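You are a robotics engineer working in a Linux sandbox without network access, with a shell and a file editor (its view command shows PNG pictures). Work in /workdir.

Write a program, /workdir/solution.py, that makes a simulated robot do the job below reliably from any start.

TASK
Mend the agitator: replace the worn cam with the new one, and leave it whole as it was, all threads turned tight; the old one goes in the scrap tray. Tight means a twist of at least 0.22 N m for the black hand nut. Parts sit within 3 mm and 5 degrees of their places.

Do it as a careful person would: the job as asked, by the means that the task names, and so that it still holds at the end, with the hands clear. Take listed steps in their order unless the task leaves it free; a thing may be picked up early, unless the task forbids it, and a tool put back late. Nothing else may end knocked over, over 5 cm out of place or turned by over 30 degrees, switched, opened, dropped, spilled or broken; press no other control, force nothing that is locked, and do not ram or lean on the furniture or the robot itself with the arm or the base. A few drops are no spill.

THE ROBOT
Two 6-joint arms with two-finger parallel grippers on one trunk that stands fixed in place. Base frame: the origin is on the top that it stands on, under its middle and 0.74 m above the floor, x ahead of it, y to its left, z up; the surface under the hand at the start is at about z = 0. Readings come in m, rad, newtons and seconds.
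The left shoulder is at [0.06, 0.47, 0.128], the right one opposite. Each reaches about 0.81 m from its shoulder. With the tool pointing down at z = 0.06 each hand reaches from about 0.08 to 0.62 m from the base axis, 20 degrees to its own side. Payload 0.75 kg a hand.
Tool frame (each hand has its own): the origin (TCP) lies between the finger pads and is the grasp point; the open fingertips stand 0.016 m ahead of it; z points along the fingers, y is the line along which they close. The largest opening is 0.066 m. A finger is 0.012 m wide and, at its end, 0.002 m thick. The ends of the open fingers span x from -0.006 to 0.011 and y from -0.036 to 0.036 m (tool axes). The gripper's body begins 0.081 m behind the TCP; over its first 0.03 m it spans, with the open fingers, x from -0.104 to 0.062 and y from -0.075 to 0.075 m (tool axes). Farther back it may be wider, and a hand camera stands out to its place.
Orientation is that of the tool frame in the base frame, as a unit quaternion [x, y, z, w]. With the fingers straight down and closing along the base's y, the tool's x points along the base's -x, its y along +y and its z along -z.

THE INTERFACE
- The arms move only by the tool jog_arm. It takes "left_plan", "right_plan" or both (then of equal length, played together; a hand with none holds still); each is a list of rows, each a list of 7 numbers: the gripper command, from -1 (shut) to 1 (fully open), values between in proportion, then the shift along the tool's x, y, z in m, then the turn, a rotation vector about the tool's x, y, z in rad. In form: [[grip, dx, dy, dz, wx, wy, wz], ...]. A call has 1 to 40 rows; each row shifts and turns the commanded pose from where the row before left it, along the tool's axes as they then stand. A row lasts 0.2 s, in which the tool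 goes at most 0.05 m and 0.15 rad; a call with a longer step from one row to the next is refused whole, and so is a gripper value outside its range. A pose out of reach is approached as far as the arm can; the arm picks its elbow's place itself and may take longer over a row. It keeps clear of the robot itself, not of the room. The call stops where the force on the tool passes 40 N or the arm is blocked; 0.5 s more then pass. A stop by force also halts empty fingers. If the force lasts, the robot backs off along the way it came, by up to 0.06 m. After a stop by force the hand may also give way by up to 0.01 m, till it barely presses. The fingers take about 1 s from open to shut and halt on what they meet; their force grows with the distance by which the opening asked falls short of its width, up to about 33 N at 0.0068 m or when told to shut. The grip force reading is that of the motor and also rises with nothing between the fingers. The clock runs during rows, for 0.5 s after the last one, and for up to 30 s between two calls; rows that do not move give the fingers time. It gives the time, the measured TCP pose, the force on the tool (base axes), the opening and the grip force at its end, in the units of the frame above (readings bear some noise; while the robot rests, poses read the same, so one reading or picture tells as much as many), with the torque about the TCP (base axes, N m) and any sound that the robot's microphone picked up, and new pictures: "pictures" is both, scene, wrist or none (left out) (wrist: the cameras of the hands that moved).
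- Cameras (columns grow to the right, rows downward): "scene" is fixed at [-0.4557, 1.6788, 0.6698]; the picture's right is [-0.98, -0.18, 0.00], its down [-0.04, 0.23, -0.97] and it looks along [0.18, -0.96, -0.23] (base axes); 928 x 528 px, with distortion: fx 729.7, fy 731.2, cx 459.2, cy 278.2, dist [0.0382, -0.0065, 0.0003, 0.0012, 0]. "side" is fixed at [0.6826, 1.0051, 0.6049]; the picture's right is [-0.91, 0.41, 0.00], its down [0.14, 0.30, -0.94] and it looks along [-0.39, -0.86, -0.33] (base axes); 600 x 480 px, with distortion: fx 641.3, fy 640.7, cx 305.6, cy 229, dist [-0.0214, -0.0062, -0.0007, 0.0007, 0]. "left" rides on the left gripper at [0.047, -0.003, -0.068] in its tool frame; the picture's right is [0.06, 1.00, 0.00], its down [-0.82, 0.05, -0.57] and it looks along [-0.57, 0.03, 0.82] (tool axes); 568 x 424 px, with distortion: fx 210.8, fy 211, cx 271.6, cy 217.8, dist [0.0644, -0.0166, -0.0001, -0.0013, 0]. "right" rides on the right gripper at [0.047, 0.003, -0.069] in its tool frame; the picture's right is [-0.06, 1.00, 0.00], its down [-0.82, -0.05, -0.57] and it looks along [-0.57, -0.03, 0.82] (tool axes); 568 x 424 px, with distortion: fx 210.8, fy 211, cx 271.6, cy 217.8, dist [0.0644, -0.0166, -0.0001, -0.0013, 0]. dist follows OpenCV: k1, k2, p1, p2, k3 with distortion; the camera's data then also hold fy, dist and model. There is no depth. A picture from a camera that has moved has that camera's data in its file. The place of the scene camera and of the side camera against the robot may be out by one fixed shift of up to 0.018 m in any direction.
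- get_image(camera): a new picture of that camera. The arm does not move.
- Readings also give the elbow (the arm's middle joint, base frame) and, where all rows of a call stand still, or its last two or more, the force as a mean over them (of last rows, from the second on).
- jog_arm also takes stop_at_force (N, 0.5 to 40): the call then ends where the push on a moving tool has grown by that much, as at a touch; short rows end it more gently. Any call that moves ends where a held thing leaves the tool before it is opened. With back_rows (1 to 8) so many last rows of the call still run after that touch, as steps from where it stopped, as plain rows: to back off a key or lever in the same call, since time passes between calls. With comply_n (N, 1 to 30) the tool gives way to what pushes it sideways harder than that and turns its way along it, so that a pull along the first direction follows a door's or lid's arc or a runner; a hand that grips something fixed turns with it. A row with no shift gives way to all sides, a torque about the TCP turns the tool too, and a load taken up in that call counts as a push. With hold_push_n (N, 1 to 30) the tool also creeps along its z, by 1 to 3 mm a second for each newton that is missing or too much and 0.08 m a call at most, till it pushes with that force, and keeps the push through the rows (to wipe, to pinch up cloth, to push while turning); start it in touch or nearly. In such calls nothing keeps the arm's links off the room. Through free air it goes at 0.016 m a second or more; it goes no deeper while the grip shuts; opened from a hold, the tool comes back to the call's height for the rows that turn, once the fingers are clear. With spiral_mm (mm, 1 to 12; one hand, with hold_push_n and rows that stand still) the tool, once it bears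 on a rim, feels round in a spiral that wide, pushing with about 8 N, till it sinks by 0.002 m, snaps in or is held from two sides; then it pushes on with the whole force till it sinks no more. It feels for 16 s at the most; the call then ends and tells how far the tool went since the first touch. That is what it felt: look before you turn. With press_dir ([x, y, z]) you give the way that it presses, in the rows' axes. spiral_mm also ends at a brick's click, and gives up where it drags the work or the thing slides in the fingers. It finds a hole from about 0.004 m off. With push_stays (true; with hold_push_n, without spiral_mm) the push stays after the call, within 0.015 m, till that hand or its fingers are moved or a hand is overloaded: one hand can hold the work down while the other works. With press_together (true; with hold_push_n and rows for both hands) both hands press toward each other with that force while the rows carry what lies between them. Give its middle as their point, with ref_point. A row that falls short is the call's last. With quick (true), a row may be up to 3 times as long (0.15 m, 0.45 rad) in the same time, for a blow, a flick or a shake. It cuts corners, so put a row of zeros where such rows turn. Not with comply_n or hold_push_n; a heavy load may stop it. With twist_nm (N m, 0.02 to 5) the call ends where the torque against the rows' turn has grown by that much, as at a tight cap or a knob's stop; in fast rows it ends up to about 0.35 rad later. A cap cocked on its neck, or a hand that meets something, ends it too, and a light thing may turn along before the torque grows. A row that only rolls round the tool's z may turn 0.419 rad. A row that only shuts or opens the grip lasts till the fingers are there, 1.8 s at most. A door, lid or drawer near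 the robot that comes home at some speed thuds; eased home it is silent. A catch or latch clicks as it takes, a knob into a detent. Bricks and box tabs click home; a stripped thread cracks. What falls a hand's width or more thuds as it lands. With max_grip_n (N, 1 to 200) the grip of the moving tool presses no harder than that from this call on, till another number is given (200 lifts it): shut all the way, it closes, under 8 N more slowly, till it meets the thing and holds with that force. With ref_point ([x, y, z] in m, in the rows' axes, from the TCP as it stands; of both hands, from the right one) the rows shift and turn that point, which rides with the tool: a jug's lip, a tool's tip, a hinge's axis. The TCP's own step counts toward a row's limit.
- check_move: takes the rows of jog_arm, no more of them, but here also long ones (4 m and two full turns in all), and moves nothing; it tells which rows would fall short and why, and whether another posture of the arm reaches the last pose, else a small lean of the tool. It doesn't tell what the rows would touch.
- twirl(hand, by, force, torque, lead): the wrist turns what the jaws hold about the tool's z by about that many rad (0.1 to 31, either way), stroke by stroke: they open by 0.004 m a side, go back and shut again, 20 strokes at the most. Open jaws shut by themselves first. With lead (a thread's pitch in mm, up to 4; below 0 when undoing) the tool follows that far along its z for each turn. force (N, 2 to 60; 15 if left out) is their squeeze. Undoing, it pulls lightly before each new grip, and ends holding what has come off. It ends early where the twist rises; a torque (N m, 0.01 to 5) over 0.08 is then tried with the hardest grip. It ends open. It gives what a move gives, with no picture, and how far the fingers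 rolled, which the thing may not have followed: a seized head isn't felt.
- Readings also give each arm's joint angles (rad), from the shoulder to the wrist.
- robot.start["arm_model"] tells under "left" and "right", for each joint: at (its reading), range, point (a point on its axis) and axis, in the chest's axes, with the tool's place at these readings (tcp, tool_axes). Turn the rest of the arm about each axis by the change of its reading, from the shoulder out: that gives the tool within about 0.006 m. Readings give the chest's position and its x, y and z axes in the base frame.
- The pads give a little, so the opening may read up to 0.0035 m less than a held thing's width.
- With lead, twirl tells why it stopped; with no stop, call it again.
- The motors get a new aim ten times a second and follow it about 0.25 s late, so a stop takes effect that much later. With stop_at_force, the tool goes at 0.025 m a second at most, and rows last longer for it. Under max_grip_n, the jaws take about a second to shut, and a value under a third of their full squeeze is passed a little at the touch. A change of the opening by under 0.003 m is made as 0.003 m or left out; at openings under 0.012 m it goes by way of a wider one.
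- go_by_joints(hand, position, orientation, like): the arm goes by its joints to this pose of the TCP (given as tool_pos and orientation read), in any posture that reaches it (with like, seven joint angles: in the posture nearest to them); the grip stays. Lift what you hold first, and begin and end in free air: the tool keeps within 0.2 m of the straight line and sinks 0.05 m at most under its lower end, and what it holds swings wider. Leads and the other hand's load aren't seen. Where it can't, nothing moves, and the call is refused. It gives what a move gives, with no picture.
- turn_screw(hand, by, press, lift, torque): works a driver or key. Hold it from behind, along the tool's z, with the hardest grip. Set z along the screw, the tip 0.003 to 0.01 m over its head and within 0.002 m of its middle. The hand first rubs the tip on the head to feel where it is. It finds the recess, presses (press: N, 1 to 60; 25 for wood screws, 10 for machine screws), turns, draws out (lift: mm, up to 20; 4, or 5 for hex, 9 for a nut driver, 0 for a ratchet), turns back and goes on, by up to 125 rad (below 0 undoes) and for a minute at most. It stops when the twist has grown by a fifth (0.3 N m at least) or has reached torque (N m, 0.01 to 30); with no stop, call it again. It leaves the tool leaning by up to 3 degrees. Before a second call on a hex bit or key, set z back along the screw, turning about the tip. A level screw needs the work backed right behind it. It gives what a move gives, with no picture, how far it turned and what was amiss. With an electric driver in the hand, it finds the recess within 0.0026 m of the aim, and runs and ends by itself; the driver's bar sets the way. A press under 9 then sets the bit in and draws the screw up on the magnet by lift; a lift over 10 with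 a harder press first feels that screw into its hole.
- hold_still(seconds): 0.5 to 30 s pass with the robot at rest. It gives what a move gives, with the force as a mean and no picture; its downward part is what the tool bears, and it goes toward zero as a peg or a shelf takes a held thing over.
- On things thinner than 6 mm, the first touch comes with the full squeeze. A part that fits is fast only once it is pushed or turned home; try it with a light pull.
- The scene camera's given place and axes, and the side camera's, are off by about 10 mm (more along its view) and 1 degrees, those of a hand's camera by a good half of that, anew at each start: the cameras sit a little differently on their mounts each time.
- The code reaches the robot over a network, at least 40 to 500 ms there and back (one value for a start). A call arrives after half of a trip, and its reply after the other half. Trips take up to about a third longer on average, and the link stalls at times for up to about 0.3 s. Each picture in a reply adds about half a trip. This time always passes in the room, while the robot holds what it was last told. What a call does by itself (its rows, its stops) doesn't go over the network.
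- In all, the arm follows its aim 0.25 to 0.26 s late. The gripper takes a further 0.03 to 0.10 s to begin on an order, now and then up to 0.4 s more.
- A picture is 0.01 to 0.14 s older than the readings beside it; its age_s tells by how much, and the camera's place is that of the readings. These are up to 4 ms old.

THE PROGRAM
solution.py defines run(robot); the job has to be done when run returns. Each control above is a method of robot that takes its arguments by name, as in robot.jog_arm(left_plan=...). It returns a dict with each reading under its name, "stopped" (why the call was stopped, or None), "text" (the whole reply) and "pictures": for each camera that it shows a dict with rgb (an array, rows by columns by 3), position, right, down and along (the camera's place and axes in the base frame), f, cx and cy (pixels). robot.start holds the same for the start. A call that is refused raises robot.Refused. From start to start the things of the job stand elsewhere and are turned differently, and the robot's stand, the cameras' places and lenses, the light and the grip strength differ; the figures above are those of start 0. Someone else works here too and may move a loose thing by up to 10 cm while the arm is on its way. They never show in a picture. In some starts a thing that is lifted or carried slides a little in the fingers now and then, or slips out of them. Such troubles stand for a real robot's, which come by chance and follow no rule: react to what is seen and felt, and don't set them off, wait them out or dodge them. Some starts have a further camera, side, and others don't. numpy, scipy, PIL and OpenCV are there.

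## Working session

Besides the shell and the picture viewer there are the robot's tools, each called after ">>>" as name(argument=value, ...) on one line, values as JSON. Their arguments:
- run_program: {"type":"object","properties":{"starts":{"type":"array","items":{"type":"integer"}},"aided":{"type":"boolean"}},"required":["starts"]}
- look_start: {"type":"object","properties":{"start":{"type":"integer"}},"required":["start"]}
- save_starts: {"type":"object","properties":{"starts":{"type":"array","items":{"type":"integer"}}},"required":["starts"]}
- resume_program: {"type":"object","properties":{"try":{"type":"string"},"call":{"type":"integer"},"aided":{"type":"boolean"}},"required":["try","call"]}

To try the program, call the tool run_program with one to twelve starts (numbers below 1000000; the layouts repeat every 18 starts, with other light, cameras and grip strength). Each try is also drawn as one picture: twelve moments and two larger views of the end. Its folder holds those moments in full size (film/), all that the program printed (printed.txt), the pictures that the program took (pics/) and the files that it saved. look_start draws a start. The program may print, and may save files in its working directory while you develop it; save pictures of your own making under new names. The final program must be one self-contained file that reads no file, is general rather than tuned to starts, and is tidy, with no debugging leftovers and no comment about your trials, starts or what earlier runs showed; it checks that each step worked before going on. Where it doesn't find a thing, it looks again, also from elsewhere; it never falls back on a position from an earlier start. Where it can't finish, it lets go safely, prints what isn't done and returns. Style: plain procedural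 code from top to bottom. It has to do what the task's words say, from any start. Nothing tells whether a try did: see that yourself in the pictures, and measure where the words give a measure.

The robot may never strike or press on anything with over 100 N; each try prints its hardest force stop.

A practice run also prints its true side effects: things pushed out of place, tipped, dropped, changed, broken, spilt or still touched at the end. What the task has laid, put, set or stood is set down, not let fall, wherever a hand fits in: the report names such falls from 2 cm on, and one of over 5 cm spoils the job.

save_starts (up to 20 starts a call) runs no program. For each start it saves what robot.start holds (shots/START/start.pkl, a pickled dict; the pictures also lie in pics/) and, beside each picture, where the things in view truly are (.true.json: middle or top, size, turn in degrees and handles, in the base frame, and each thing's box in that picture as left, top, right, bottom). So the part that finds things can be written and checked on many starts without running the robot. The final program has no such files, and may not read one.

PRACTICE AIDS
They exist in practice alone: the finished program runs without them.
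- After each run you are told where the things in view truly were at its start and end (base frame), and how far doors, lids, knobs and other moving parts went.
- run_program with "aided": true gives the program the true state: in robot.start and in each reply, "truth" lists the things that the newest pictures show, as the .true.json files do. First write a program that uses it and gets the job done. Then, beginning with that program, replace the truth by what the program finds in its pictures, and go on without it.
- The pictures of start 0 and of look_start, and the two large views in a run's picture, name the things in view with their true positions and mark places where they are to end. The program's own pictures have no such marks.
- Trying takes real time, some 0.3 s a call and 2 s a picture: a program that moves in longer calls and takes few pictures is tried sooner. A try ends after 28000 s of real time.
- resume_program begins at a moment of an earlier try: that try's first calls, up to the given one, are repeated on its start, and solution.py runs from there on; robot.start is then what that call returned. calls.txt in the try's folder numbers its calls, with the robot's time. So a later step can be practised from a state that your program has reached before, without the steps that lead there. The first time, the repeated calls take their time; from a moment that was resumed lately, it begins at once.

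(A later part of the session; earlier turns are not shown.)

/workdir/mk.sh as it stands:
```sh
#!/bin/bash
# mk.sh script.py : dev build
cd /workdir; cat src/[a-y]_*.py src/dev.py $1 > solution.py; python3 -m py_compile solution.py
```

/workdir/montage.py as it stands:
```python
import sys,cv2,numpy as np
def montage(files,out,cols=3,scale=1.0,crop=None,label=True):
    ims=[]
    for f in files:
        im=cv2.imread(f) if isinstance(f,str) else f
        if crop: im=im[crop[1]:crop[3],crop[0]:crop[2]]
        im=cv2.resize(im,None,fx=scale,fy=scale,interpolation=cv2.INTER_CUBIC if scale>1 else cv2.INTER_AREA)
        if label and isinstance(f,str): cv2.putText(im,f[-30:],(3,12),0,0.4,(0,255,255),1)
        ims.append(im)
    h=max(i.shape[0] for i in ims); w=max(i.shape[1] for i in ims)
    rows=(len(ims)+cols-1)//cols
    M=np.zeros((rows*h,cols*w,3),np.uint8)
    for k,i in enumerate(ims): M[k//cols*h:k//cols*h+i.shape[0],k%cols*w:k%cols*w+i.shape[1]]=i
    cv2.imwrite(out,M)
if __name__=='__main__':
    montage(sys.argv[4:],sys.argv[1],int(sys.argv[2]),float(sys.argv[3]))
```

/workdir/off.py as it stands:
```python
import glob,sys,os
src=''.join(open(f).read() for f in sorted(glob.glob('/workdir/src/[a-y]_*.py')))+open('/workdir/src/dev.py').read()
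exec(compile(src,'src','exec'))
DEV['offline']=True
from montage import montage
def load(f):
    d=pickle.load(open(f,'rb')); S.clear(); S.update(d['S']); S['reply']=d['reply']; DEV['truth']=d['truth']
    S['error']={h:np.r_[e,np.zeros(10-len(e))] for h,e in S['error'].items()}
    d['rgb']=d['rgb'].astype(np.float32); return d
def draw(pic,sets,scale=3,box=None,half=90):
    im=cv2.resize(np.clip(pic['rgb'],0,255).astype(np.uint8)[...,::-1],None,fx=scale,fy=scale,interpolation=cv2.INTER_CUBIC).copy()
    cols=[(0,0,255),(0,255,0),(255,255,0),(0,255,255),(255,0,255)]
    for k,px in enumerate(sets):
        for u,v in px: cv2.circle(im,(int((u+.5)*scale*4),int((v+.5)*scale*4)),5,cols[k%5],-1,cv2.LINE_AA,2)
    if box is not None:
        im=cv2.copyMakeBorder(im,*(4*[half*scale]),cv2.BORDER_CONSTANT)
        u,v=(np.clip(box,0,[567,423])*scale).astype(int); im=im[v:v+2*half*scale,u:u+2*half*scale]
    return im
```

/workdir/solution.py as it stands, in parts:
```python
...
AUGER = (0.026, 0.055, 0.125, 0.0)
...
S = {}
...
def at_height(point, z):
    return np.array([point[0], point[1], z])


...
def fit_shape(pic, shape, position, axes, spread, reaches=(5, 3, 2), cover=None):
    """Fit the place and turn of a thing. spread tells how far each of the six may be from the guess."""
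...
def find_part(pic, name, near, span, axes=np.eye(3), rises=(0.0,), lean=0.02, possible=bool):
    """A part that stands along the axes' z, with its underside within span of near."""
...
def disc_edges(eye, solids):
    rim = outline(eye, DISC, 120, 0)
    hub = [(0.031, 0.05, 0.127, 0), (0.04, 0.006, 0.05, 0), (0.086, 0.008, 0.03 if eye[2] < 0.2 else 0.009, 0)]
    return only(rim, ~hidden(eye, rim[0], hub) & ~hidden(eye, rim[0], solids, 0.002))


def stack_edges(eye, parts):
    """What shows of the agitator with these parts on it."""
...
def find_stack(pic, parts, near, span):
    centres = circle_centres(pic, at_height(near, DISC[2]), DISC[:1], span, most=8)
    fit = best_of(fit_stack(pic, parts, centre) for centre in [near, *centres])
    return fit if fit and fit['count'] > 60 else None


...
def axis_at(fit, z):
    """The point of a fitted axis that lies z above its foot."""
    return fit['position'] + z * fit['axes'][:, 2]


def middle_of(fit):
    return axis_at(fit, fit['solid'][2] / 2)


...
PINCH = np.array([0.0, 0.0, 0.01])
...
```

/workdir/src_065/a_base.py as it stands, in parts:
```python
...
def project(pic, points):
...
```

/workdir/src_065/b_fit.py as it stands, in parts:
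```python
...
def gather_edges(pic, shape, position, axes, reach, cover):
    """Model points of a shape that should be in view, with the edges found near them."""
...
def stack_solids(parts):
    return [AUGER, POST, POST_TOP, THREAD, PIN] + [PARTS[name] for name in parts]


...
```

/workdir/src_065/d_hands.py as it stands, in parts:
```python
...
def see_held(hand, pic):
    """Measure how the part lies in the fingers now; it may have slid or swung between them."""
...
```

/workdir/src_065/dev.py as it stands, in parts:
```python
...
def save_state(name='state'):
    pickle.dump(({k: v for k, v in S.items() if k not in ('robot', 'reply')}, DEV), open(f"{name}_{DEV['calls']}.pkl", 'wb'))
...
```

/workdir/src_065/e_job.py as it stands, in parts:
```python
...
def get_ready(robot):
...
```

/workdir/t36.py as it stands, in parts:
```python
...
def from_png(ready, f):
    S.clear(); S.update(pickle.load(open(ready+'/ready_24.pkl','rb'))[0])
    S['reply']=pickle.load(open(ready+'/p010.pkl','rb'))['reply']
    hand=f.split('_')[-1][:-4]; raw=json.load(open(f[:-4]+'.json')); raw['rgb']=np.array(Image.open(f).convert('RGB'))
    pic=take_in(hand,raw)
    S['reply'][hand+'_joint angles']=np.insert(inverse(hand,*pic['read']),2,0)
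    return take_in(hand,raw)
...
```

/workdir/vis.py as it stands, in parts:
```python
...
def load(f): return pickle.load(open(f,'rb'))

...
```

>>> run_program(starts=[272,273,274,275,276,277,278,279,280,281,282,283])

```text
start 272: the program ran to its end; ended at 837 s after 585 calls; force stops 0; side effects: none; picture: runs/067_start272/film.png
truly, at the start (base frame, m): agitator base middle [0.228, -0.017, 0.096], turned -127.0 degrees; agitator auger middle [0.228, -0.017, 0.09], turned -127.0 degrees; new cam middle [0.295, 0.285, 0.016], turned -90.0 degrees; thrust ring middle [0.228, -0.017, 0.153], turned -127.0 degrees; black hand nut middle [0.228, -0.017, 0.169], turned -127.0 degrees; blue softener cap middle [0.228, -0.017, 0.201], turned -127.0 degrees; worn cam middle [0.228, -0.017, 0.136], turned -127.0 degrees; scrap tray top [0.307, -0.251, 0.005], turned -83.0 degrees; spares tray middle [0.315, 0.24, 0.007], turned -90.0 degrees; scrap tray middle [0.307, -0.251, 0.015], turned -83.0 degrees; agitator leaflet middle [0.528, -0.023, 0.133], turned -93.0 degrees
truly, at the end (base frame, m): agitator base middle [0.234, -0.029, 0.096], turned -129.0 degrees; agitator auger middle [0.233, -0.028, 0.09], turned -130.0 degrees; new cam middle [0.233, -0.029, 0.136], turned -132.0 degrees; thrust ring middle [0.234, -0.029, 0.153], turned -127.0 degrees; black hand nut middle [0.234, -0.029, 0.169], turned -174.0 degrees; blue softener cap middle [0.234, -0.029, 0.201], turned -128.0 degrees; worn cam middle [0.306, -0.25, 0.016], turned -152.0 degrees; scrap tray top [0.307, -0.251, 0.005], turned -83.0 degrees; scrap tray middle [0.307, -0.251, 0.015], turned -83.0 degrees; spares tray middle [0.315, 0.24, 0.007],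 turned -90.0 degrees
The nut is tight, at a twist of 0.56 N m.
The agitator is mended, and the worn cam lies in the scrap tray.

start 273: the program ran to its end; ended at 707 s after 443 calls; force stops 0; side effects: none; picture: runs/067_start273/film.png
truly, at the start (base frame, m): agitator base middle [0.257, -0.001, 0.096], turned -78.0 degrees; agitator auger middle [0.257, -0.001, 0.09], turned -78.0 degrees; new cam middle [0.295, 0.285, 0.016], turned -90.0 degrees; thrust ring middle [0.257, -0.001, 0.153], turned -78.0 degrees; black hand nut middle [0.257, -0.001, 0.169], turned -78.0 degrees; blue softener cap middle [0.257, -0.001, 0.201], turned -78.0 degrees; worn cam middle [0.257, -0.001, 0.136], turned -78.0 degrees; scrap tray top [0.311, -0.236, 0.005], turned -82.0 degrees; scrap tray middle [0.311, -0.236, 0.015], turned -82.0 degrees; spares tray middle [0.315, 0.24, 0.007], turned -90.0 degrees; agitator leaflet middle [0.543, -0.047, 0.133], turned -91.0 degrees
truly, at the end (base frame, m): agitator base middle [0.269, -0.019, 0.096], turned -75.0 degrees; agitator auger middle [0.27, -0.019, 0.09], turned -74.0 degrees; new cam middle [0.295, 0.285, 0.016], turned -90.0 degrees; thrust ring middle [0.27, -0.019, 0.153], turned -74.0 degrees; black hand nut middle [0.269, -0.019, 0.169], turned -74.0 degrees; blue softener cap middle [0.269, -0.019, 0.201], turned -75.0 degrees; worn cam middle [0.27, -0.019, 0.136], turned -74.0 degrees; scrap tray top [0.311, -0.236, 0.005], turned -82.0 degrees; spares tray middle [0.315, 0.24, 0.007], turned -90.0 degrees; scrap tray middle [0.311, -0.236, 0.015], turned -82.0 degrees
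Trying again because the hand did not come to rest over the agitator.
Trying again because the hand did not come to rest over the agitator.
Trying again because the hand did not come to rest over the agitator.
Trying again because the hand did not come to rest over the agitator.
Trying again because the hand did not come to rest over the agitator.
Trying again because the hand did not come to rest over the agitator.
Trying again because the hand did not come to rest over the agitator.
Stopped because the hand did not come to rest over the agitator. Not done: put aside the cap, put aside the nut, put aside the ring, scrap the worn cam, mount the new cam, align the new cam, mount the ring, mount the nut, mount the cap, the last look at the agitator.

start 274: the program ran to its end; ended at 756 s after 613 calls; force stops 0; side effects: none; picture: runs/067_start274/film.png
truly, at the start (base frame, m): agitator base middle [0.185, -0.09, 0.096], turned -91.0 degrees; agitator auger middle [0.185, -0.09, 0.09], turned -91.0 degrees; new cam middle [0.245, 0.235, 0.016], turned -90.0 degrees; thrust ring middle [0.185, -0.09, 0.153], turned -91.0 degrees; black hand nut middle [0.185, -0.09, 0.169], turned -91.0 degrees; blue softener cap middle [0.185, -0.09, 0.201], turned -91.0 degrees; worn cam middle [0.185, -0.09, 0.136], turned -91.0 degrees; scrap tray top [0.243, -0.326, 0.005], turned -91.0 degrees; scrap tray middle [0.243, -0.326, 0.015], turned -91.0 degrees; agitator leaflet middle [0.477, -0.068, 0.133], turned -87.0 degrees; spares tray middle [0.265, 0.19, 0.007], turned -90.0 degrees
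truly, at the end (base frame, m): agitator base middle [0.187, -0.098, 0.096], turned -90.0 degrees; agitator auger middle [0.188, -0.098, 0.09], turned -87.0 degrees; new cam middle [0.187, -0.098, 0.136], turned -89.0 degrees; thrust ring middle [0.187, -0.098, 0.153], turned -92.0 degrees; black hand nut middle [0.187, -0.098, 0.169], turned -119.0 degrees; blue softener cap middle [0.187, -0.098, 0.201], turned -91.0 degrees; worn cam middle [0.244, -0.324, 0.016], turned -123.0 degrees; scrap tray top [0.243, -0.326, 0.005], turned -91.0 degrees; scrap tray middle [0.243, -0.326, 0.015], turned -91.0 degrees; spares tray middle [0.265, 0.19, 0.007], turned -90.0 degrees; agitator leaflet middle [0.477, -0.068, 0.133], turned -87.0 degrees
The nut is tight, at a twist of 0.56 N m.
The agitator is mended, and the worn cam lies in the scrap tray.

start 275: the program ran to its end; ended at 1059 s after 797 calls; force stops 0; side effects: none; picture: runs/067_start275/film.png
truly, at the start (base frame, m): agitator base middle [0.18, -0.115, 0.096], turned -80.0 degrees; agitator auger middle [0.18, -0.115, 0.09], turned -80.0 degrees; new cam middle [0.245, 0.235, 0.016], turned -90.0 degrees; thrust ring middle [0.18, -0.115, 0.153], turned -80.0 degrees; black hand nut middle [0.18, -0.115, 0.169], turned -80.0 degrees; blue softener cap middle [0.18, -0.115, 0.201], turned -80.0 degrees; worn cam middle [0.18, -0.115, 0.136], turned -80.0 degrees; scrap tray top [0.263, -0.328, 0.005], turned -93.0 degrees; scrap tray middle [0.263, -0.328, 0.015], turned -93.0 degrees; agitator leaflet middle [0.479, -0.036, 0.133], turned -95.0 degrees; spares tray middle [0.265, 0.19, 0.007], turned -90.0 degrees
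truly, at the end (base frame, m): agitator base middle [0.187, -0.128, 0.096], turned -80.0 degrees; agitator auger middle [0.187, -0.129, 0.09], turned -70.0 degrees; new cam middle [0.187, -0.129, 0.136], turned -159.0 degrees; thrust ring middle [0.187, -0.129, 0.153], turned -64.0 degrees; black hand nut middle [0.187, -0.128, 0.169], turned 169.0 degrees; blue softener cap middle [0.187, -0.128, 0.201], turned -80.0 degrees; worn cam middle [0.264, -0.326, 0.016], turned -111.0 degrees; scrap tray top [0.263, -0.328, 0.005], turned -93.0 degrees; scrap tray middle [0.263, -0.328, 0.015], turned -93.0 degrees; spares tray middle [0.265, 0.19, 0.007], turned -90.0 degrees
Trying again because the ring slipped out of the fingers.
Trying again because there is no room for the hand at the nut.
Trying again because there is no room for the hand at the nut.
Trying again because there is no room for the hand at the nut.
Trying again because there is no room for the hand at the nut.
The nut is tight, at a twist of 0.63 N m.
The agitator is mended, and the worn cam lies in the scrap tray.

start 276: the program ran to its end; ended at 1077 s after 642 calls; force stops 0; side effects: none; picture: runs/067_start276/film.png
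truly, at the start (base frame, m): agitator base middle [0.252, 0.007, 0.096], turned -109.0 degrees; agitator auger middle [0.252, 0.007, 0.09], turned -109.0 degrees; new cam middle [0.245, 0.285, 0.016], turned -90.0 degrees; thrust ring middle [0.252, 0.007, 0.153], turned -109.0 degrees; black hand nut middle [0.252, 0.007, 0.169], turned -109.0 degrees; blue softener cap middle [0.252, 0.007, 0.201], turned -109.0 degrees; worn cam middle [0.252, 0.007, 0.136], turned -109.0 degrees; scrap tray top [0.241, -0.277, 0.005], turned -75.0 degrees; spares tray middle [0.265, 0.24, 0.007], turned -90.0 degrees; agitator leaflet middle [0.494, -0.036, 0.133], turned -90.0 degrees; scrap tray middle [0.241, -0.277, 0.015], turned -75.0 degrees
truly, at the end (base frame, m): agitator base middle [0.26, 0.016, 0.096], turned -108.0 degrees; agitator auger middle [0.259, 0.015, 0.09], turned -106.0 degrees; new cam middle [0.259, 0.015, 0.136], turned -107.0 degrees; thrust ring middle [0.259, 0.015, 0.153], turned -105.0 degrees; black hand nut middle [0.26, 0.016, 0.169], turned -133.0 degrees; blue softener cap middle [0.26, 0.016, 0.201], turned 24.0 degrees; worn cam middle [0.242, -0.277, 0.016], turned -114.0 degrees; scrap tray top [0.241, -0.277, 0.005], turned -75.0 degrees; scrap tray middle [0.241, -0.277, 0.015], turned -75.0 degrees; spares tray middle [0.265, 0.24, 0.007], turned -90.0 degrees
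Trying again because the cap does not lie well in the fingers.
Trying again because the cap slipped out of the fingers.
The nut is tight, at a twist of 0.52 N m.
The agitator is mended, and the worn cam lies in the scrap tray.

start 277: the program ran to its end; ended at 902 s after 671 calls; force stops 0; side effects: none; picture: runs/067_start277/film.png
truly, at the start (base frame, m): agitator base middle [0.173, 0.008, 0.096], turned -80.0 degrees; agitator auger middle [0.173, 0.008, 0.09], turned -80.0 degrees; new cam middle [0.195, 0.285, 0.016], turned -90.0 degrees; thrust ring middle [0.173, 0.008, 0.153], turned -80.0 degrees; black hand nut middle [0.173, 0.008, 0.169], turned -80.0 degrees; blue softener cap middle [0.173, 0.008, 0.201], turned -80.0 degrees; worn cam middle [0.173, 0.008, 0.136], turned -80.0 degrees; scrap tray top [0.199, -0.243, 0.005], turned -108.0 degrees; agitator leaflet middle [0.439, -0.041, 0.133], turned -88.0 degrees; spares tray middle [0.215, 0.24, 0.007], turned -90.0 degrees; scrap tray middle [0.199, -0.243, 0.015], turned -108.0 degrees
truly, at the end (base frame, m): agitator base middle [0.178, 0.019, 0.096], turned -79.0 degrees; agitator auger middle [0.178, 0.02, 0.09], turned -77.0 degrees; new cam middle [0.177, 0.019, 0.136], turned -171.0 degrees; thrust ring middle [0.177, 0.019, 0.153], turned 70.0 degrees; black hand nut middle [0.178, 0.019, 0.169], turned -165.0 degrees; blue softener cap middle [0.178, 0.019, 0.201], turned -75.0 degrees; worn cam middle [0.201, -0.242, 0.016], turned -98.0 degrees; scrap tray top [0.199, -0.243, 0.005], turned -108.0 degrees; scrap tray middle [0.199, -0.243, 0.015], turned -108.0 degrees; spares tray middle [0.215, 0.24, 0.007], turned -90.0 degrees; agitator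 leaflet middle [0.439, -0.041, 0.133], turned -88.0 degrees
Trying again because the ring slipped out of the fingers.
The nut is tight, at a twist of 0.62 N m.
The agitator is mended, and the worn cam lies in the scrap tray.

start 278: the program ran to its end; ended at 1017 s after 638 calls; force stops 0; side effects: none; picture: runs/067_start278/film.png
truly, at the start (base frame, m): agitator base middle [0.196, -0.047, 0.096], turned -101.0 degrees; agitator auger middle [0.196, -0.047, 0.09], turned -101.0 degrees; new cam middle [0.245, 0.235, 0.016], turned -90.0 degrees; thrust ring middle [0.196, -0.047, 0.153], turned -101.0 degrees; black hand nut middle [0.196, -0.047, 0.169], turned -101.0 degrees; blue softener cap middle [0.196, -0.047, 0.201], turned -101.0 degrees; worn cam middle [0.196, -0.047, 0.136], turned -101.0 degrees; scrap tray top [0.26, -0.335, 0.005], turned -83.0 degrees; agitator leaflet middle [0.489, -0.09, 0.133], turned -92.0 degrees; scrap tray middle [0.26, -0.335, 0.015], turned -83.0 degrees; spares tray middle [0.265, 0.19, 0.007], turned -90.0 degrees
truly, at the end (base frame, m): agitator base middle [0.198, -0.058, 0.096], turned -102.0 degrees; agitator auger middle [0.198, -0.059, 0.09], turned -103.0 degrees; new cam middle [0.198, -0.058, 0.136], turned -104.0 degrees; thrust ring middle [0.198, -0.058, 0.153], turned -107.0 degrees; black hand nut middle [0.198, -0.058, 0.169], turned -133.0 degrees; blue softener cap middle [0.198, -0.058, 0.201], turned -144.0 degrees; worn cam middle [0.261, -0.335, 0.016], turned -132.0 degrees; scrap tray top [0.26, -0.335, 0.005], turned -83.0 degrees; scrap tray middle [0.26, -0.335, 0.015], turned -83.0 degrees; spares tray middle [0.265, 0.19, 0.007], turned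 -90.0 degrees; agitator leaflet middle [0.489, -0.09, 0.133], turned -92.0 degrees
The nut is tight, at a twist of 0.52 N m.
Trying again because the cap slipped out of the fingers.
The agitator is mended, and the worn cam lies in the scrap tray.

start 279: the program ran to its end; ended at 893 s after 575 calls; force stops 0; side effects: none; picture: runs/067_start279/film.png
truly, at the start (base frame, m): agitator base middle [0.2, -0.002, 0.096], turned -108.0 degrees; agitator auger middle [0.2, -0.002, 0.09], turned -108.0 degrees; new cam middle [0.295, 0.285, 0.016], turned -90.0 degrees; thrust ring middle [0.2, -0.002, 0.153], turned -108.0 degrees; black hand nut middle [0.2, -0.002, 0.169], turned -108.0 degrees; blue softener cap middle [0.2, -0.002, 0.201], turned -108.0 degrees; worn cam middle [0.2, -0.002, 0.136], turned -108.0 degrees; scrap tray top [0.278, -0.26, 0.005], turned -75.0 degrees; scrap tray middle [0.278, -0.26, 0.015], turned -75.0 degrees; spares tray middle [0.315, 0.24, 0.007], turned -90.0 degrees; agitator leaflet middle [0.537, -0.052, 0.133], turned -88.0 degrees
truly, at the end (base frame, m): agitator base middle [0.2, -0.009, 0.096], turned -108.0 degrees; agitator auger middle [0.201, -0.01, 0.09], turned -107.0 degrees; new cam middle [0.2, -0.01, 0.136], turned -109.0 degrees; thrust ring middle [0.201, -0.01, 0.153], turned -107.0 degrees; black hand nut middle [0.2, -0.009, 0.169], turned -133.0 degrees; blue softener cap middle [0.2, -0.009, 0.201], turned -111.0 degrees; worn cam middle [0.28, -0.259, 0.016], turned -135.0 degrees; scrap tray top [0.278, -0.26, 0.005], turned -75.0 degrees; scrap tray middle [0.278, -0.26, 0.015], turned -75.0 degrees; spares tray middle [0.315, 0.24, 0.007], turned -90.0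 degrees
The nut is tight, at a twist of 0.48 N m.
The agitator is mended, and the worn cam lies in the scrap tray.

start 280: the program ran to its end; ended at 779 s after 597 calls; force stops 0; side effects: none; picture: runs/067_start280/film.png
truly, at the start (base frame, m): agitator base middle [0.182, -0.044, 0.096], turned -118.0 degrees; agitator auger middle [0.182, -0.044, 0.09], turned -118.0 degrees; new cam middle [0.295, 0.285, 0.016], turned -90.0 degrees; thrust ring middle [0.182, -0.044, 0.153], turned -118.0 degrees; black hand nut middle [0.182, -0.044, 0.169], turned -118.0 degrees; blue softener cap middle [0.182, -0.044, 0.201], turned -118.0 degrees; worn cam middle [0.182, -0.044, 0.136], turned -118.0 degrees; scrap tray top [0.307, -0.264, 0.005], turned -102.0 degrees; scrap tray middle [0.307, -0.264, 0.015], turned -102.0 degrees; agitator leaflet middle [0.54, -0.032, 0.133], turned -89.0 degrees; spares tray middle [0.315, 0.24, 0.007], turned -90.0 degrees
truly, at the end (base frame, m): agitator base middle [0.194, -0.048, 0.096], turned -118.0 degrees; agitator auger middle [0.194, -0.048, 0.09], turned -118.0 degrees; new cam middle [0.194, -0.048, 0.136], turned -120.0 degrees; thrust ring middle [0.194, -0.048, 0.153], turned -99.0 degrees; black hand nut middle [0.194, -0.048, 0.169], turned -138.0 degrees; blue softener cap middle [0.194, -0.048, 0.201], turned -116.0 degrees; worn cam middle [0.313, -0.264, 0.016], turned -153.0 degrees; scrap tray top [0.307, -0.264, 0.005], turned -102.0 degrees; scrap tray middle [0.307, -0.264, 0.015], turned -102.0 degrees; spares tray middle [0.315, 0.24, 0.007], turned -90.0 degrees
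The nut is tight, at a twist of 0.50 N m.
The agitator is mended, and the worn cam lies in the scrap tray.

start 281: the program ran to its end; ended at 795 s after 588 calls; force stops 0; side effects: none; picture: runs/067_start281/film.png
truly, at the start (base frame, m): agitator base middle [0.204, -0.049, 0.096], turned -84.0 degrees; agitator auger middle [0.204, -0.049, 0.09], turned -84.0 degrees; new cam middle [0.195, 0.285, 0.016], turned -90.0 degrees; thrust ring middle [0.204, -0.049, 0.153], turned -84.0 degrees; black hand nut middle [0.204, -0.049, 0.169], turned -84.0 degrees; blue softener cap middle [0.204, -0.049, 0.201], turned -84.0 degrees; worn cam middle [0.204, -0.049, 0.136], turned -84.0 degrees; scrap tray top [0.215, -0.27, 0.005], turned -76.0 degrees; agitator leaflet middle [0.415, -0.05, 0.133], turned -90.0 degrees; scrap tray middle [0.215, -0.27, 0.015], turned -76.0 degrees; spares tray middle [0.215, 0.24, 0.007], turned -90.0 degrees
truly, at the end (base frame, m): agitator base middle [0.205, -0.058, 0.096], turned -84.0 degrees; agitator auger middle [0.206, -0.059, 0.09], turned -83.0 degrees; new cam middle [0.206, -0.058, 0.136], turned -85.0 degrees; thrust ring middle [0.205, -0.058, 0.153], turned -75.0 degrees; black hand nut middle [0.205, -0.058, 0.169], turned -168.0 degrees; blue softener cap middle [0.205, -0.058, 0.201], turned -82.0 degrees; worn cam middle [0.214, -0.271, 0.016], turned -100.0 degrees; scrap tray top [0.215, -0.27, 0.005], turned -76.0 degrees; scrap tray middle [0.215, -0.27, 0.015], turned -76.0 degrees; spares tray middle [0.215, 0.24, 0.007], turned -90.0 degrees; agitator leaflet middle [0.415, -0.05, 0.133], turned -90.0 degrees
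The nut is tight, at a twist of 0.61 N m.
The agitator is mended, and the worn cam lies in the scrap tray.

start 282: the program ran to its end; ended at 1059 s after 715 calls; force stops 0; side effects: none; picture: runs/067_start282/film.png
truly, at the start (base frame, m): agitator base middle [0.189, -0.028, 0.096], turned -109.0 degrees; agitator auger middle [0.189, -0.028, 0.09], turned -109.0 degrees; new cam middle [0.195, 0.285, 0.016], turned -90.0 degrees; thrust ring middle [0.189, -0.028, 0.153], turned -109.0 degrees; black hand nut middle [0.189, -0.028, 0.169], turned -109.0 degrees; blue softener cap middle [0.189, -0.028, 0.201], turned -109.0 degrees; worn cam middle [0.189, -0.028, 0.136], turned -109.0 degrees; scrap tray top [0.204, -0.257, 0.005], turned -109.0 degrees; agitator leaflet middle [0.421, -0.015, 0.133], turned -92.0 degrees; scrap tray middle [0.204, -0.257, 0.015], turned -109.0 degrees; spares tray middle [0.215, 0.24, 0.007], turned -90.0 degrees
truly, at the end (base frame, m): agitator base middle [0.197, -0.042, 0.096], turned -108.0 degrees; agitator auger middle [0.198, -0.042, 0.09], turned -103.0 degrees; new cam middle [0.197, -0.042, 0.136], turned -107.0 degrees; thrust ring middle [0.197, -0.041, 0.153], turned -105.0 degrees; black hand nut middle [0.197, -0.042, 0.169], turned 176.0 degrees; blue softener cap middle [0.197, -0.042, 0.201], turned -150.0 degrees; worn cam middle [0.206, -0.253, 0.016], turned -110.0 degrees; scrap tray top [0.204, -0.257, 0.005], turned -110.0 degrees; scrap tray middle [0.204, -0.257, 0.015], turned -110.0 degrees; spares tray middle [0.215, 0.24, 0.007], turned -90.0 degrees; agitator leaflet middle [0.421, -0.015, 0.133], turned -92.0 degrees
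Trying again because the ring slipped out of the fingers.
The nut is tight, at a twist of 0.51 N m.
Trying again because the cap slipped out of the fingers.
The agitator is mended, and the worn cam lies in the scrap tray.

start 283: the program ran to its end; ended at 813 s after 613 calls; force stops 0; side effects: none; picture: runs/067_start283/film.png
truly, at the start (base frame, m): agitator base middle [0.26, 0.025, 0.096], turned -89.0 degrees; agitator auger middle [0.26, 0.025, 0.09], turned -89.0 degrees; new cam middle [0.245, 0.335, 0.016], turned -90.0 degrees; thrust ring middle [0.26, 0.025, 0.153], turned -89.0 degrees; black hand nut middle [0.26, 0.025, 0.169], turned -89.0 degrees; blue softener cap middle [0.26, 0.025, 0.201], turned -89.0 degrees; worn cam middle [0.26, 0.025, 0.136], turned -89.0 degrees; scrap tray top [0.245, -0.17, 0.005], turned -110.0 degrees; agitator leaflet middle [0.485, 0.007, 0.133], turned -88.0 degrees; spares tray middle [0.265, 0.29, 0.007], turned -90.0 degrees; scrap tray middle [0.245, -0.17, 0.015], turned -110.0 degrees
truly, at the end (base frame, m): agitator base middle [0.262, 0.037, 0.096], turned -87.0 degrees; agitator auger middle [0.263, 0.036, 0.09], turned -84.0 degrees; new cam middle [0.262, 0.036, 0.136], turned -90.0 degrees; thrust ring middle [0.262, 0.036, 0.153], turned -88.0 degrees; black hand nut middle [0.262, 0.037, 0.169], turned -127.0 degrees; blue softener cap middle [0.262, 0.037, 0.201], turned -87.0 degrees; worn cam middle [0.247, -0.184, 0.016], turned -98.0 degrees; scrap tray top [0.245, -0.17, 0.005], turned -110.0 degrees; spares tray middle [0.265, 0.29, 0.007], turned -90.0 degrees; scrap tray middle [0.245, -0.17, 0.015], turned -110.0 degrees
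The nut is tight, at a twist of 0.56 N m.
The agitator is mended, and the worn cam lies in the scrap tray.
```

```bash
cd /workdir; mkdir -p keep && cp -r runs/067_start273/pics keep/067_273 && cp -r runs/067_start275/pics keep/067_275; ls runs/067_start273/pics | grep png | head -44 | tr '\n' ' '; cat t36.py | head -30; cat k2.py
```

```text
000_left.png 000_right.png 000_scene.png 000_side.png 005_left.png 007_left.png 009_left.png 012_left.png 014_left.png 019_right.png 021_right.png 024_right.png 026_right.png 028_right.png 033_left.png 049_right.png 051_right.png 058_right.png 060_right.png 066_right.png 069_right.png 075_right.png 077_right.png 084_right.png 086_right.png 093_right.png 095_right.png 096_right.png 100_right.png 103_right.png 107_right.png 110_right.png 114_right.png 117_right.png 121_right.png 124_right.png 128_right.png 130_right.png 138_right.png 140_right.png 141_right.png 144_right.png 147_right.png 152_right.png exec(open('off.py').read())
import json
from PIL import Image
note=lambda *a: None
dev_fit=lambda *a: None
def from_png(ready, f):
    S.clear(); S.update(pickle.load(open(ready+'/ready_24.pkl','rb'))[0])
    S['reply']=pickle.load(open(ready+'/p010.pkl','rb'))['reply']
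    hand=f.split('_')[-1][:-4]; raw=json.load(open(f[:-4]+'.json')); raw['rgb']=np.array(Image.open(f).convert('RGB'))
    pic=take_in(hand,raw)
    S['reply'][hand+'_joint angles']=np.insert(inverse(hand,*pic['read']),2,0)
    return take_in(hand,raw)
if __name__=='__main__':
  for k in '091 094 592 594 600 602 604 609 611 613 615 617 733 735 737 742'.split():
    pic=from_png('runs/035_start222',f'runs/034_start222/pics/{k}_left.png')
    near=np.array([.155,.24,0])
    out=[]
    for fit in (find_part(pic,'cap',near,.05), find_part(pic,'cap',near,.05,lean=.15), find_fallen(pic,'cap',near,.05)):
        out.append('%-46s'%('-' if not fit else '%s %s %.2f %d'%(np.round(fit['position']*1e3),np.round(np.degrees(fit['axes'][:2,2])),fit['share'],fit['count'])))
    print(k,*out)
def run(robot):
    get_ready(robot)
    save_state('ready')
    raise SystemError('calibration only')
```

```bash
cd /workdir && P=keep/067_273; python3 montage.py m.png 3 0.8 $P/051_right.png $P/058_right.png $P/060_right.png $P/066_right.png $P/075_right.png $P/100_right.png; sed -n '1,80p' runs/067_start273/calls.txt | awk '{printf "%s:%s ", $1, substr($4,1,5)}'
```

```text
1:jog_a 2:jog_a 3:jog_a 4:get_i 5:jog_a 6:get_i 7:jog_a 8:get_i 9:jog_a 10:get_i 11:jog_a 12:get_i 13:jog_a 14:jog_a 15:get_i 16:jog_a 17:get_i 18:jog_a 19:get_i 20:jog_a 21:get_i 22:jog_a 23:get_i 24:jog_a 25:jog_a 26:get_i 27:jog_a 28:go_by 29:jog_a 30:jog_a 31:jog_a 32:jog_a 33:jog_a 34:jog_a 35:jog_a 36:jog_a 37:jog_a 38:get_i 39:jog_a 40:get_i 41:jog_a 42:jog_a 43:jog_a 44:jog_a 45:get_i 46:jog_a 47:get_i 48:jog_a 49:jog_a 50:jog_a 51:jog_a 52:get_i 53:jog_a 54:get_i 55:jog_a 56:jog_a 57:jog_a 58:jog_a 59:get_i 60:jog_a 61:get_i 62:jog_a 63:jog_a 64:jog_a 65:jog_a 66:get_i 67:jog_a 68:get_i 69:jog_a 70:jog_a 71:jog_a 72:jog_a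 73:jog_a 74:get_i 75:jog_a 76:get_i 77:get_i 78:jog_a 79:jog_a 80:get_i 
```

View /workdir/m.png

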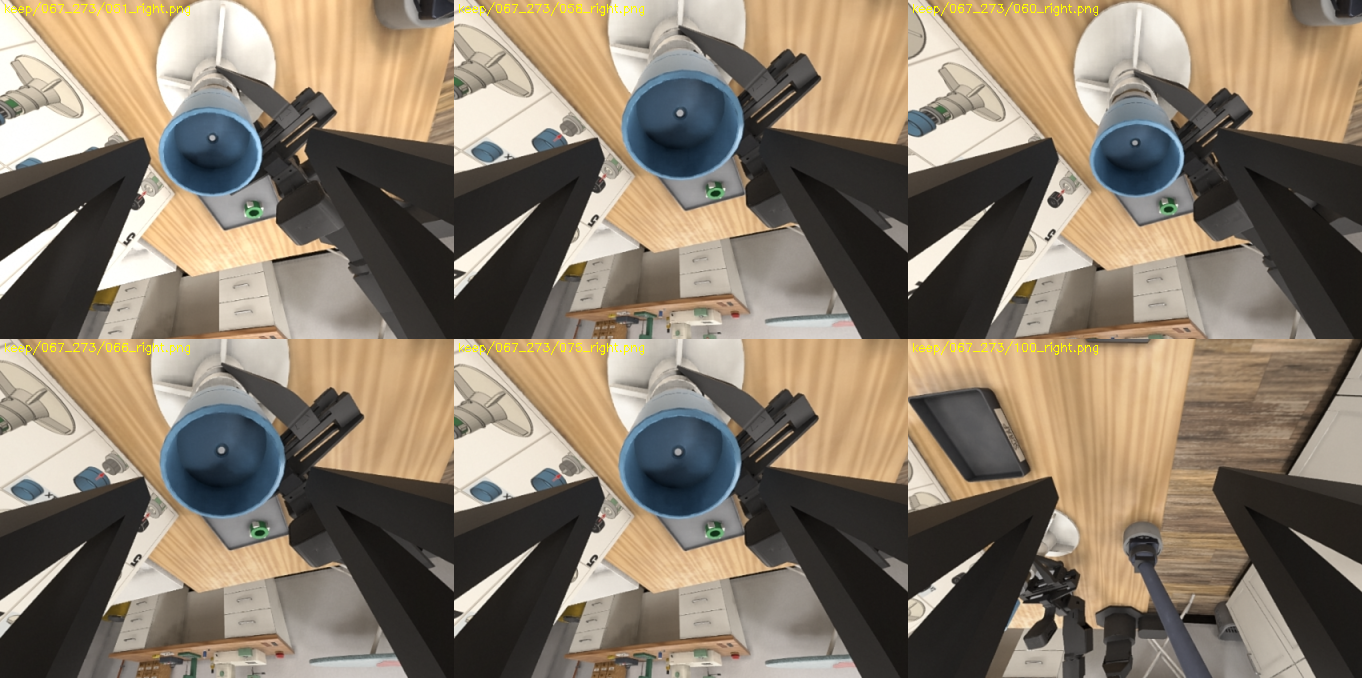

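```bash
cd /workdir && cat > k2.py <<'E'
def run(robot):
    get_ready(robot)
    save_state('ready')
    raise SystemError('calibration only')
E
./mk.sh k2.py
```

```text
(no output)
```

>>> run_program(starts=[273,275], aided=true)

```text
start 273: the program crashed; ended at 37 s after 24 calls; force stops 0; side effects: none; picture: runs/068_start273/film.png
truly, at the start (base frame, m): agitator base middle [0.257, -0.001, 0.096], turned -78.0 degrees; agitator auger middle [0.257, -0.001, 0.09], turned -78.0 degrees; new cam middle [0.295, 0.285, 0.016], turned -90.0 degrees; thrust ring middle [0.257, -0.001, 0.153], turned -78.0 degrees; black hand nut middle [0.257, -0.001, 0.169], turned -78.0 degrees; blue softener cap middle [0.257, -0.001, 0.201], turned -78.0 degrees; worn cam middle [0.257, -0.001, 0.136], turned -78.0 degrees; scrap tray top [0.311, -0.236, 0.005], turned -82.0 degrees; scrap tray middle [0.311, -0.236, 0.015], turned -82.0 degrees; spares tray middle [0.315, 0.24, 0.007], turned -90.0 degrees; agitator leaflet middle [0.543, -0.047, 0.133], turned -91.0 degrees
truly, at the end (base frame, m): agitator base middle [0.257, -0.001, 0.096], turned -78.0 degrees; agitator auger middle [0.257, -0.001, 0.09], turned -78.0 degrees; new cam middle [0.295, 0.285, 0.016], turned -90.0 degrees; thrust ring middle [0.257, -0.001, 0.153], turned -78.0 degrees; black hand nut middle [0.257, -0.001, 0.169], turned -78.0 degrees; blue softener cap middle [0.257, -0.001, 0.201], turned -78.0 degrees; worn cam middle [0.257, -0.001, 0.136], turned -78.0 degrees; scrap tray top [0.311, -0.236, 0.005], turned -82.0 degrees; scrap tray middle [0.311, -0.236, 0.015], turned -82.0 degrees; spares tray middle [0.315, 0.24, 0.007], turned -90.0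 degrees
Traceback (most recent call last):
  File "solution.py", line 1991, in run
    raise SystemError('calibration only')
SystemError: calibration only

start 275: the program crashed; ended at 32 s after 24 calls; force stops 0; side effects: none; picture: runs/068_start275/film.png
truly, at the start (base frame, m): agitator base middle [0.18, -0.115, 0.096], turned -80.0 degrees; agitator auger middle [0.18, -0.115, 0.09], turned -80.0 degrees; new cam middle [0.245, 0.235, 0.016], turned -90.0 degrees; thrust ring middle [0.18, -0.115, 0.153], turned -80.0 degrees; black hand nut middle [0.18, -0.115, 0.169], turned -80.0 degrees; blue softener cap middle [0.18, -0.115, 0.201], turned -80.0 degrees; worn cam middle [0.18, -0.115, 0.136], turned -80.0 degrees; scrap tray top [0.263, -0.328, 0.005], turned -93.0 degrees; scrap tray middle [0.263, -0.328, 0.015], turned -93.0 degrees; agitator leaflet middle [0.479, -0.036, 0.133], turned -95.0 degrees; spares tray middle [0.265, 0.19, 0.007], turned -90.0 degrees
truly, at the end (base frame, m): agitator base middle [0.18, -0.115, 0.096], turned -80.0 degrees; agitator auger middle [0.18, -0.115, 0.09], turned -80.0 degrees; new cam middle [0.245, 0.235, 0.016], turned -90.0 degrees; thrust ring middle [0.18, -0.115, 0.153], turned -80.0 degrees; black hand nut middle [0.18, -0.115, 0.169], turned -80.0 degrees; blue softener cap middle [0.18, -0.115, 0.201], turned -80.0 degrees; worn cam middle [0.18, -0.115, 0.136], turned -80.0 degrees; scrap tray top [0.263, -0.328, 0.005], turned -93.0 degrees; scrap tray middle [0.263, -0.328, 0.015], turned -93.0 degrees; spares tray middle [0.265, 0.19, 0.007], turned -90.0 degrees
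Traceback (most recent call last):
  File "solution.py", line 1991, in run
    raise SystemError('calibration only')
SystemError: calibration only
```

```bash
cd /workdir && cp final_065.py solution.py; ls -d runs/068*; cat > t43.py <<'E'
exec(open('t36.py').read().split("if __name__")[0])
ready=glob.glob('runs/068_start273')[0]
near=None
for k in '051 058 060 066 069 075 077 084 086'.split():
    pic=from_png(ready,f'keep/067_273/pics/{k}_right.png'.replace('/pics',''))
    if near is None:
        near=find_stack(pic,S['on'],S['stack']['right']['position'],.03)['position']
    f=fit_shape(pic, lambda eye: [('white', disc_edges(eye, [AUGER]))], at_height(near,0), np.eye(3),(0.01, 0.01, 0.001, 1e-5, 1e-5, 1e-5), (8, 4, 2))
    g=fit_shape(pic, lambda eye: stack_edges(eye, S['on']), at_height(near,0), np.eye(3),(0.003, 0.003, 0.002, 0.005, 0.005, 1e-5), (4, 3, 2))
    c=find_part(pic,'cap',at_height(near,.181),.012)
    p,R=pic['tool']
    print(k,'tilt %.0f'%np.degrees(np.arccos(-R[2,2])),(p+R@PINCH)*1e3,'foot',f['position']*1e3,round(f['share'],2),f['count'],'all',axis_at(g,.2)*1e3,round(g['share'],2),g['count'],'cap',c and (middle_of(c)*1e3,round(c['share'],2)))
print(pic['f'],pic['cy'],S['mount']['right'][0],S['error']['right'])
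E
python3 t43.py
```

```text
runs/068_start273
runs/068_start275
051 tilt 2 [248.75 -14.21 244.52] foot [261.64  -4.61   0.42] 0.64 70 all [261.4   -4.87 201.37] 0.87 201 cap (array([261.34,  -4.85, 202.35]), np.float64(0.73))
058 tilt 8 [262.23  -6.7  239.6 ] foot [261.69  -5.09   0.05] 0.46 37 all [261.6   -5.25 201.17] 0.84 165 cap (array([261.61,  -5.2 , 202.06]), np.float64(0.73))
060 tilt 3 [253.84 -25.79 249.65] foot [261.46  -4.94   0.21] 0.74 75 all [261.4   -5.13 201.25] 0.83 201 cap (array([261.33,  -5.25, 202.3 ]), np.float64(0.76))
066 tilt 8 [260.61  -3.78 238.69] foot [261.69  -4.9    0.18] 0.41 33 all [261.54  -5.05 201.22] 0.83 161 cap (array([261.54,  -5.02, 202.16]), np.float64(0.75))
069 tilt 2 [252.58 -26.16 240.75] foot [261.79  -5.03   0.14] 0.77 80 all [261.72  -5.09 201.13] 0.82 203 cap (array([261.63,  -5.22, 202.2 ]), np.float64(0.77))
075 tilt 8 [261.35  -6.01 239.65] foot [261.69  -5.22   0.08] 0.44 35 all [261.56  -5.44 201.13] 0.84 164 cap (array([261.54,  -5.4 , 202.06]), np.float64(0.75))
077 tilt 2 [254.54 -25.99 238.13] foot [261.94  -4.86   0.25] 0.72 74 all [261.87  -5.05 200.96] 0.81 201 cap (array([261.79,  -5.21, 202.07]), np.float64(0.78))
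084 tilt 8 [262.98  -4.29 239.07] foot [261.77  -5.19   0.2 ] 0.42 34 all [261.71  -5.36 201.17] 0.88 168 cap (array([261.71,  -5.35, 202.14]), np.float64(0.73))
086 tilt 2 [255.18 -25.07 238.7 ] foot [262.03  -5.25   0.26] 0.74 77 all [261.86  -5.41 201.09] 0.82 203 cap (array([261.77,  -5.51, 202.2 ]), np.float64(0.76))
210.8 217.8 [ 0.03 -0.   -0.05] [ 0.   -0.    0.   -0.   -0.01  0.    0.01 -0.   -0.   -0.  ]
```

```bash
cd /workdir && cat > t44.py <<'E'
exec(open('t36.py').read().split("if __name__")[0])
ready='runs/068_start273'; ims=[]
for k in '060 066'.split():
    pic=from_png(ready,f'keep/067_273/{k}_right.png')
    shape=lambda eye: [('white', disc_edges(eye, [AUGER]))]
    f=fit_shape(pic, shape, np.array([.2616,-.005,0]), np.eye(3),(0.01, 0.01, 0.001, 1e-5, 1e-5, 1e-5), (8, 4, 2))
    X,found,normals,good=gather_edges(pic,shape,f['position'],f['axes'],2,None)
    px=project(pic,X+f['position']); close=np.abs(((px-found)*normals).sum(1))<.8
    ims.append(draw(pic,[px[~good],px[good&close],px[good&~close]],3,np.array([275,70]),100))
cv2.imwrite('m.png',np.hstack(ims))
E
python3 t44.py; cat > t45.py <<'E'
exec(open('t36.py').read().split("if __name__")[0])
from multiprocessing import Pool
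def one(run):
    out=[]
    calls={int(l[1:].split()[0]) for l in open(run+'/dbg.txt') if '] stack ' in l}
    for f in sorted(glob.glob(run+'/p[0-9]*.pkl')):
        pic=load(f)
        if pic['calls'] not in calls: continue
        hand=pic['hand']; cover=None
        if hand in S['held']:
            try: cover=see_held(hand,pic)
            except Trouble: continue
        near=S['stack'][hand]['position']
        res=[]
        for solids in ([AUGER], stack_solids(S['on'])):
            f=fit_shape(pic, lambda eye: [('white', disc_edges(eye, solids))], at_height(near,0), np.eye(3),(0.01, 0.01, 1e-5 if cover else 0.001, 1e-5, 1e-5, 1e-5), (8, 4, 2),cover)
            res+= [f['share'],f['count']]
        g=fit_shape(pic, lambda eye: stack_edges(eye, S['on']), f['position'], np.eye(3),(0.003, 0.003, 0.002, 0.005, 0.005, 1e-5), (4, 3, 2),cover)
        out.append((len(S['on']), S['held'][hand]['name'] if cover else '-', *res, g['share'], g['count'], run, pic['n']))
    return out
if __name__=='__main__':
    R=sum(Pool(8).map(one,sorted(glob.glob('runs/066_*')+glob.glob('runs/063_*')+glob.glob('runs/058_*'))),[])
    pickle.dump(R,open('t45.pkl','wb'))
    for key in sorted({r[:2] for r in R}):
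        a=np.array([r[2:8] for r in R if r[:2]==key])
        print(key,len(a),'min',a.min(0),'p10',np.percentile(a,10,axis=0),'med',np.median(a,0))
E
nproc; time python3 t45.py
```

```text
2
(0, 'new cam') 85 min [ 0.71 23.    0.71 23.    0.61 30.  ] p10 [ 0.81 45.8   0.81 45.8   0.79 53.2 ] med [ 0.94 59.    0.94 59.    0.87 80.  ]
(1, '-') 76 min [  0.75  50.     0.8   50.     0.72 201.  ] p10 [  0.83  67.     0.86  66.     0.74 223.5 ] med [  0.94  98.     0.94  94.     0.79 247.5 ]
(1, 'ring') 93 min [ 0.53 18.    0.53 18.    0.62 56.  ] p10 [ 0.81 43.    0.81 43.    0.72 67.2 ] med [  0.89  65.     0.89  65.     0.77 113.  ]
(2, '-') 44 min [  0.69  71.     0.81  67.     0.65 148.  ] p10 [  0.7   76.     0.84  70.3    0.69 155.5 ] med [  0.75  84.5    0.89  80.     0.73 177.5 ]
(2, 'nut') 98 min [ 0.75 47.    0.75 47.    0.63 73.  ] p10 [  0.83  53.     0.83  53.     0.7  101.  ] med [  0.89  77.     0.89  76.     0.77 121.  ]
(3, '-') 181 min [  0.65  68.     0.79  66.     0.47 129.  ] p10 [  0.71  75.     0.85  70.     0.6  172.  ] med [  0.75  84.     0.88  80.     0.71 201.  ]
(3, 'cap') 79 min [ 0.69 18.    0.69 18.    0.65 17.  ] p10 [ 0.81 38.    0.81 38.    0.75 38.  ] med [ 0.88 53.    0.88 53.    0.85 68.  ]
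(4, '-') 37 min [  0.51  46.     0.82  40.     0.78 173.  ] p10 [  0.56  57.2    0.85  54.4    0.82 185.2 ] med [  0.63  70.     0.9   66.     0.87 203.  ]
real	1m1.697s
user	1m52.573s
sys	0m3.351s
```

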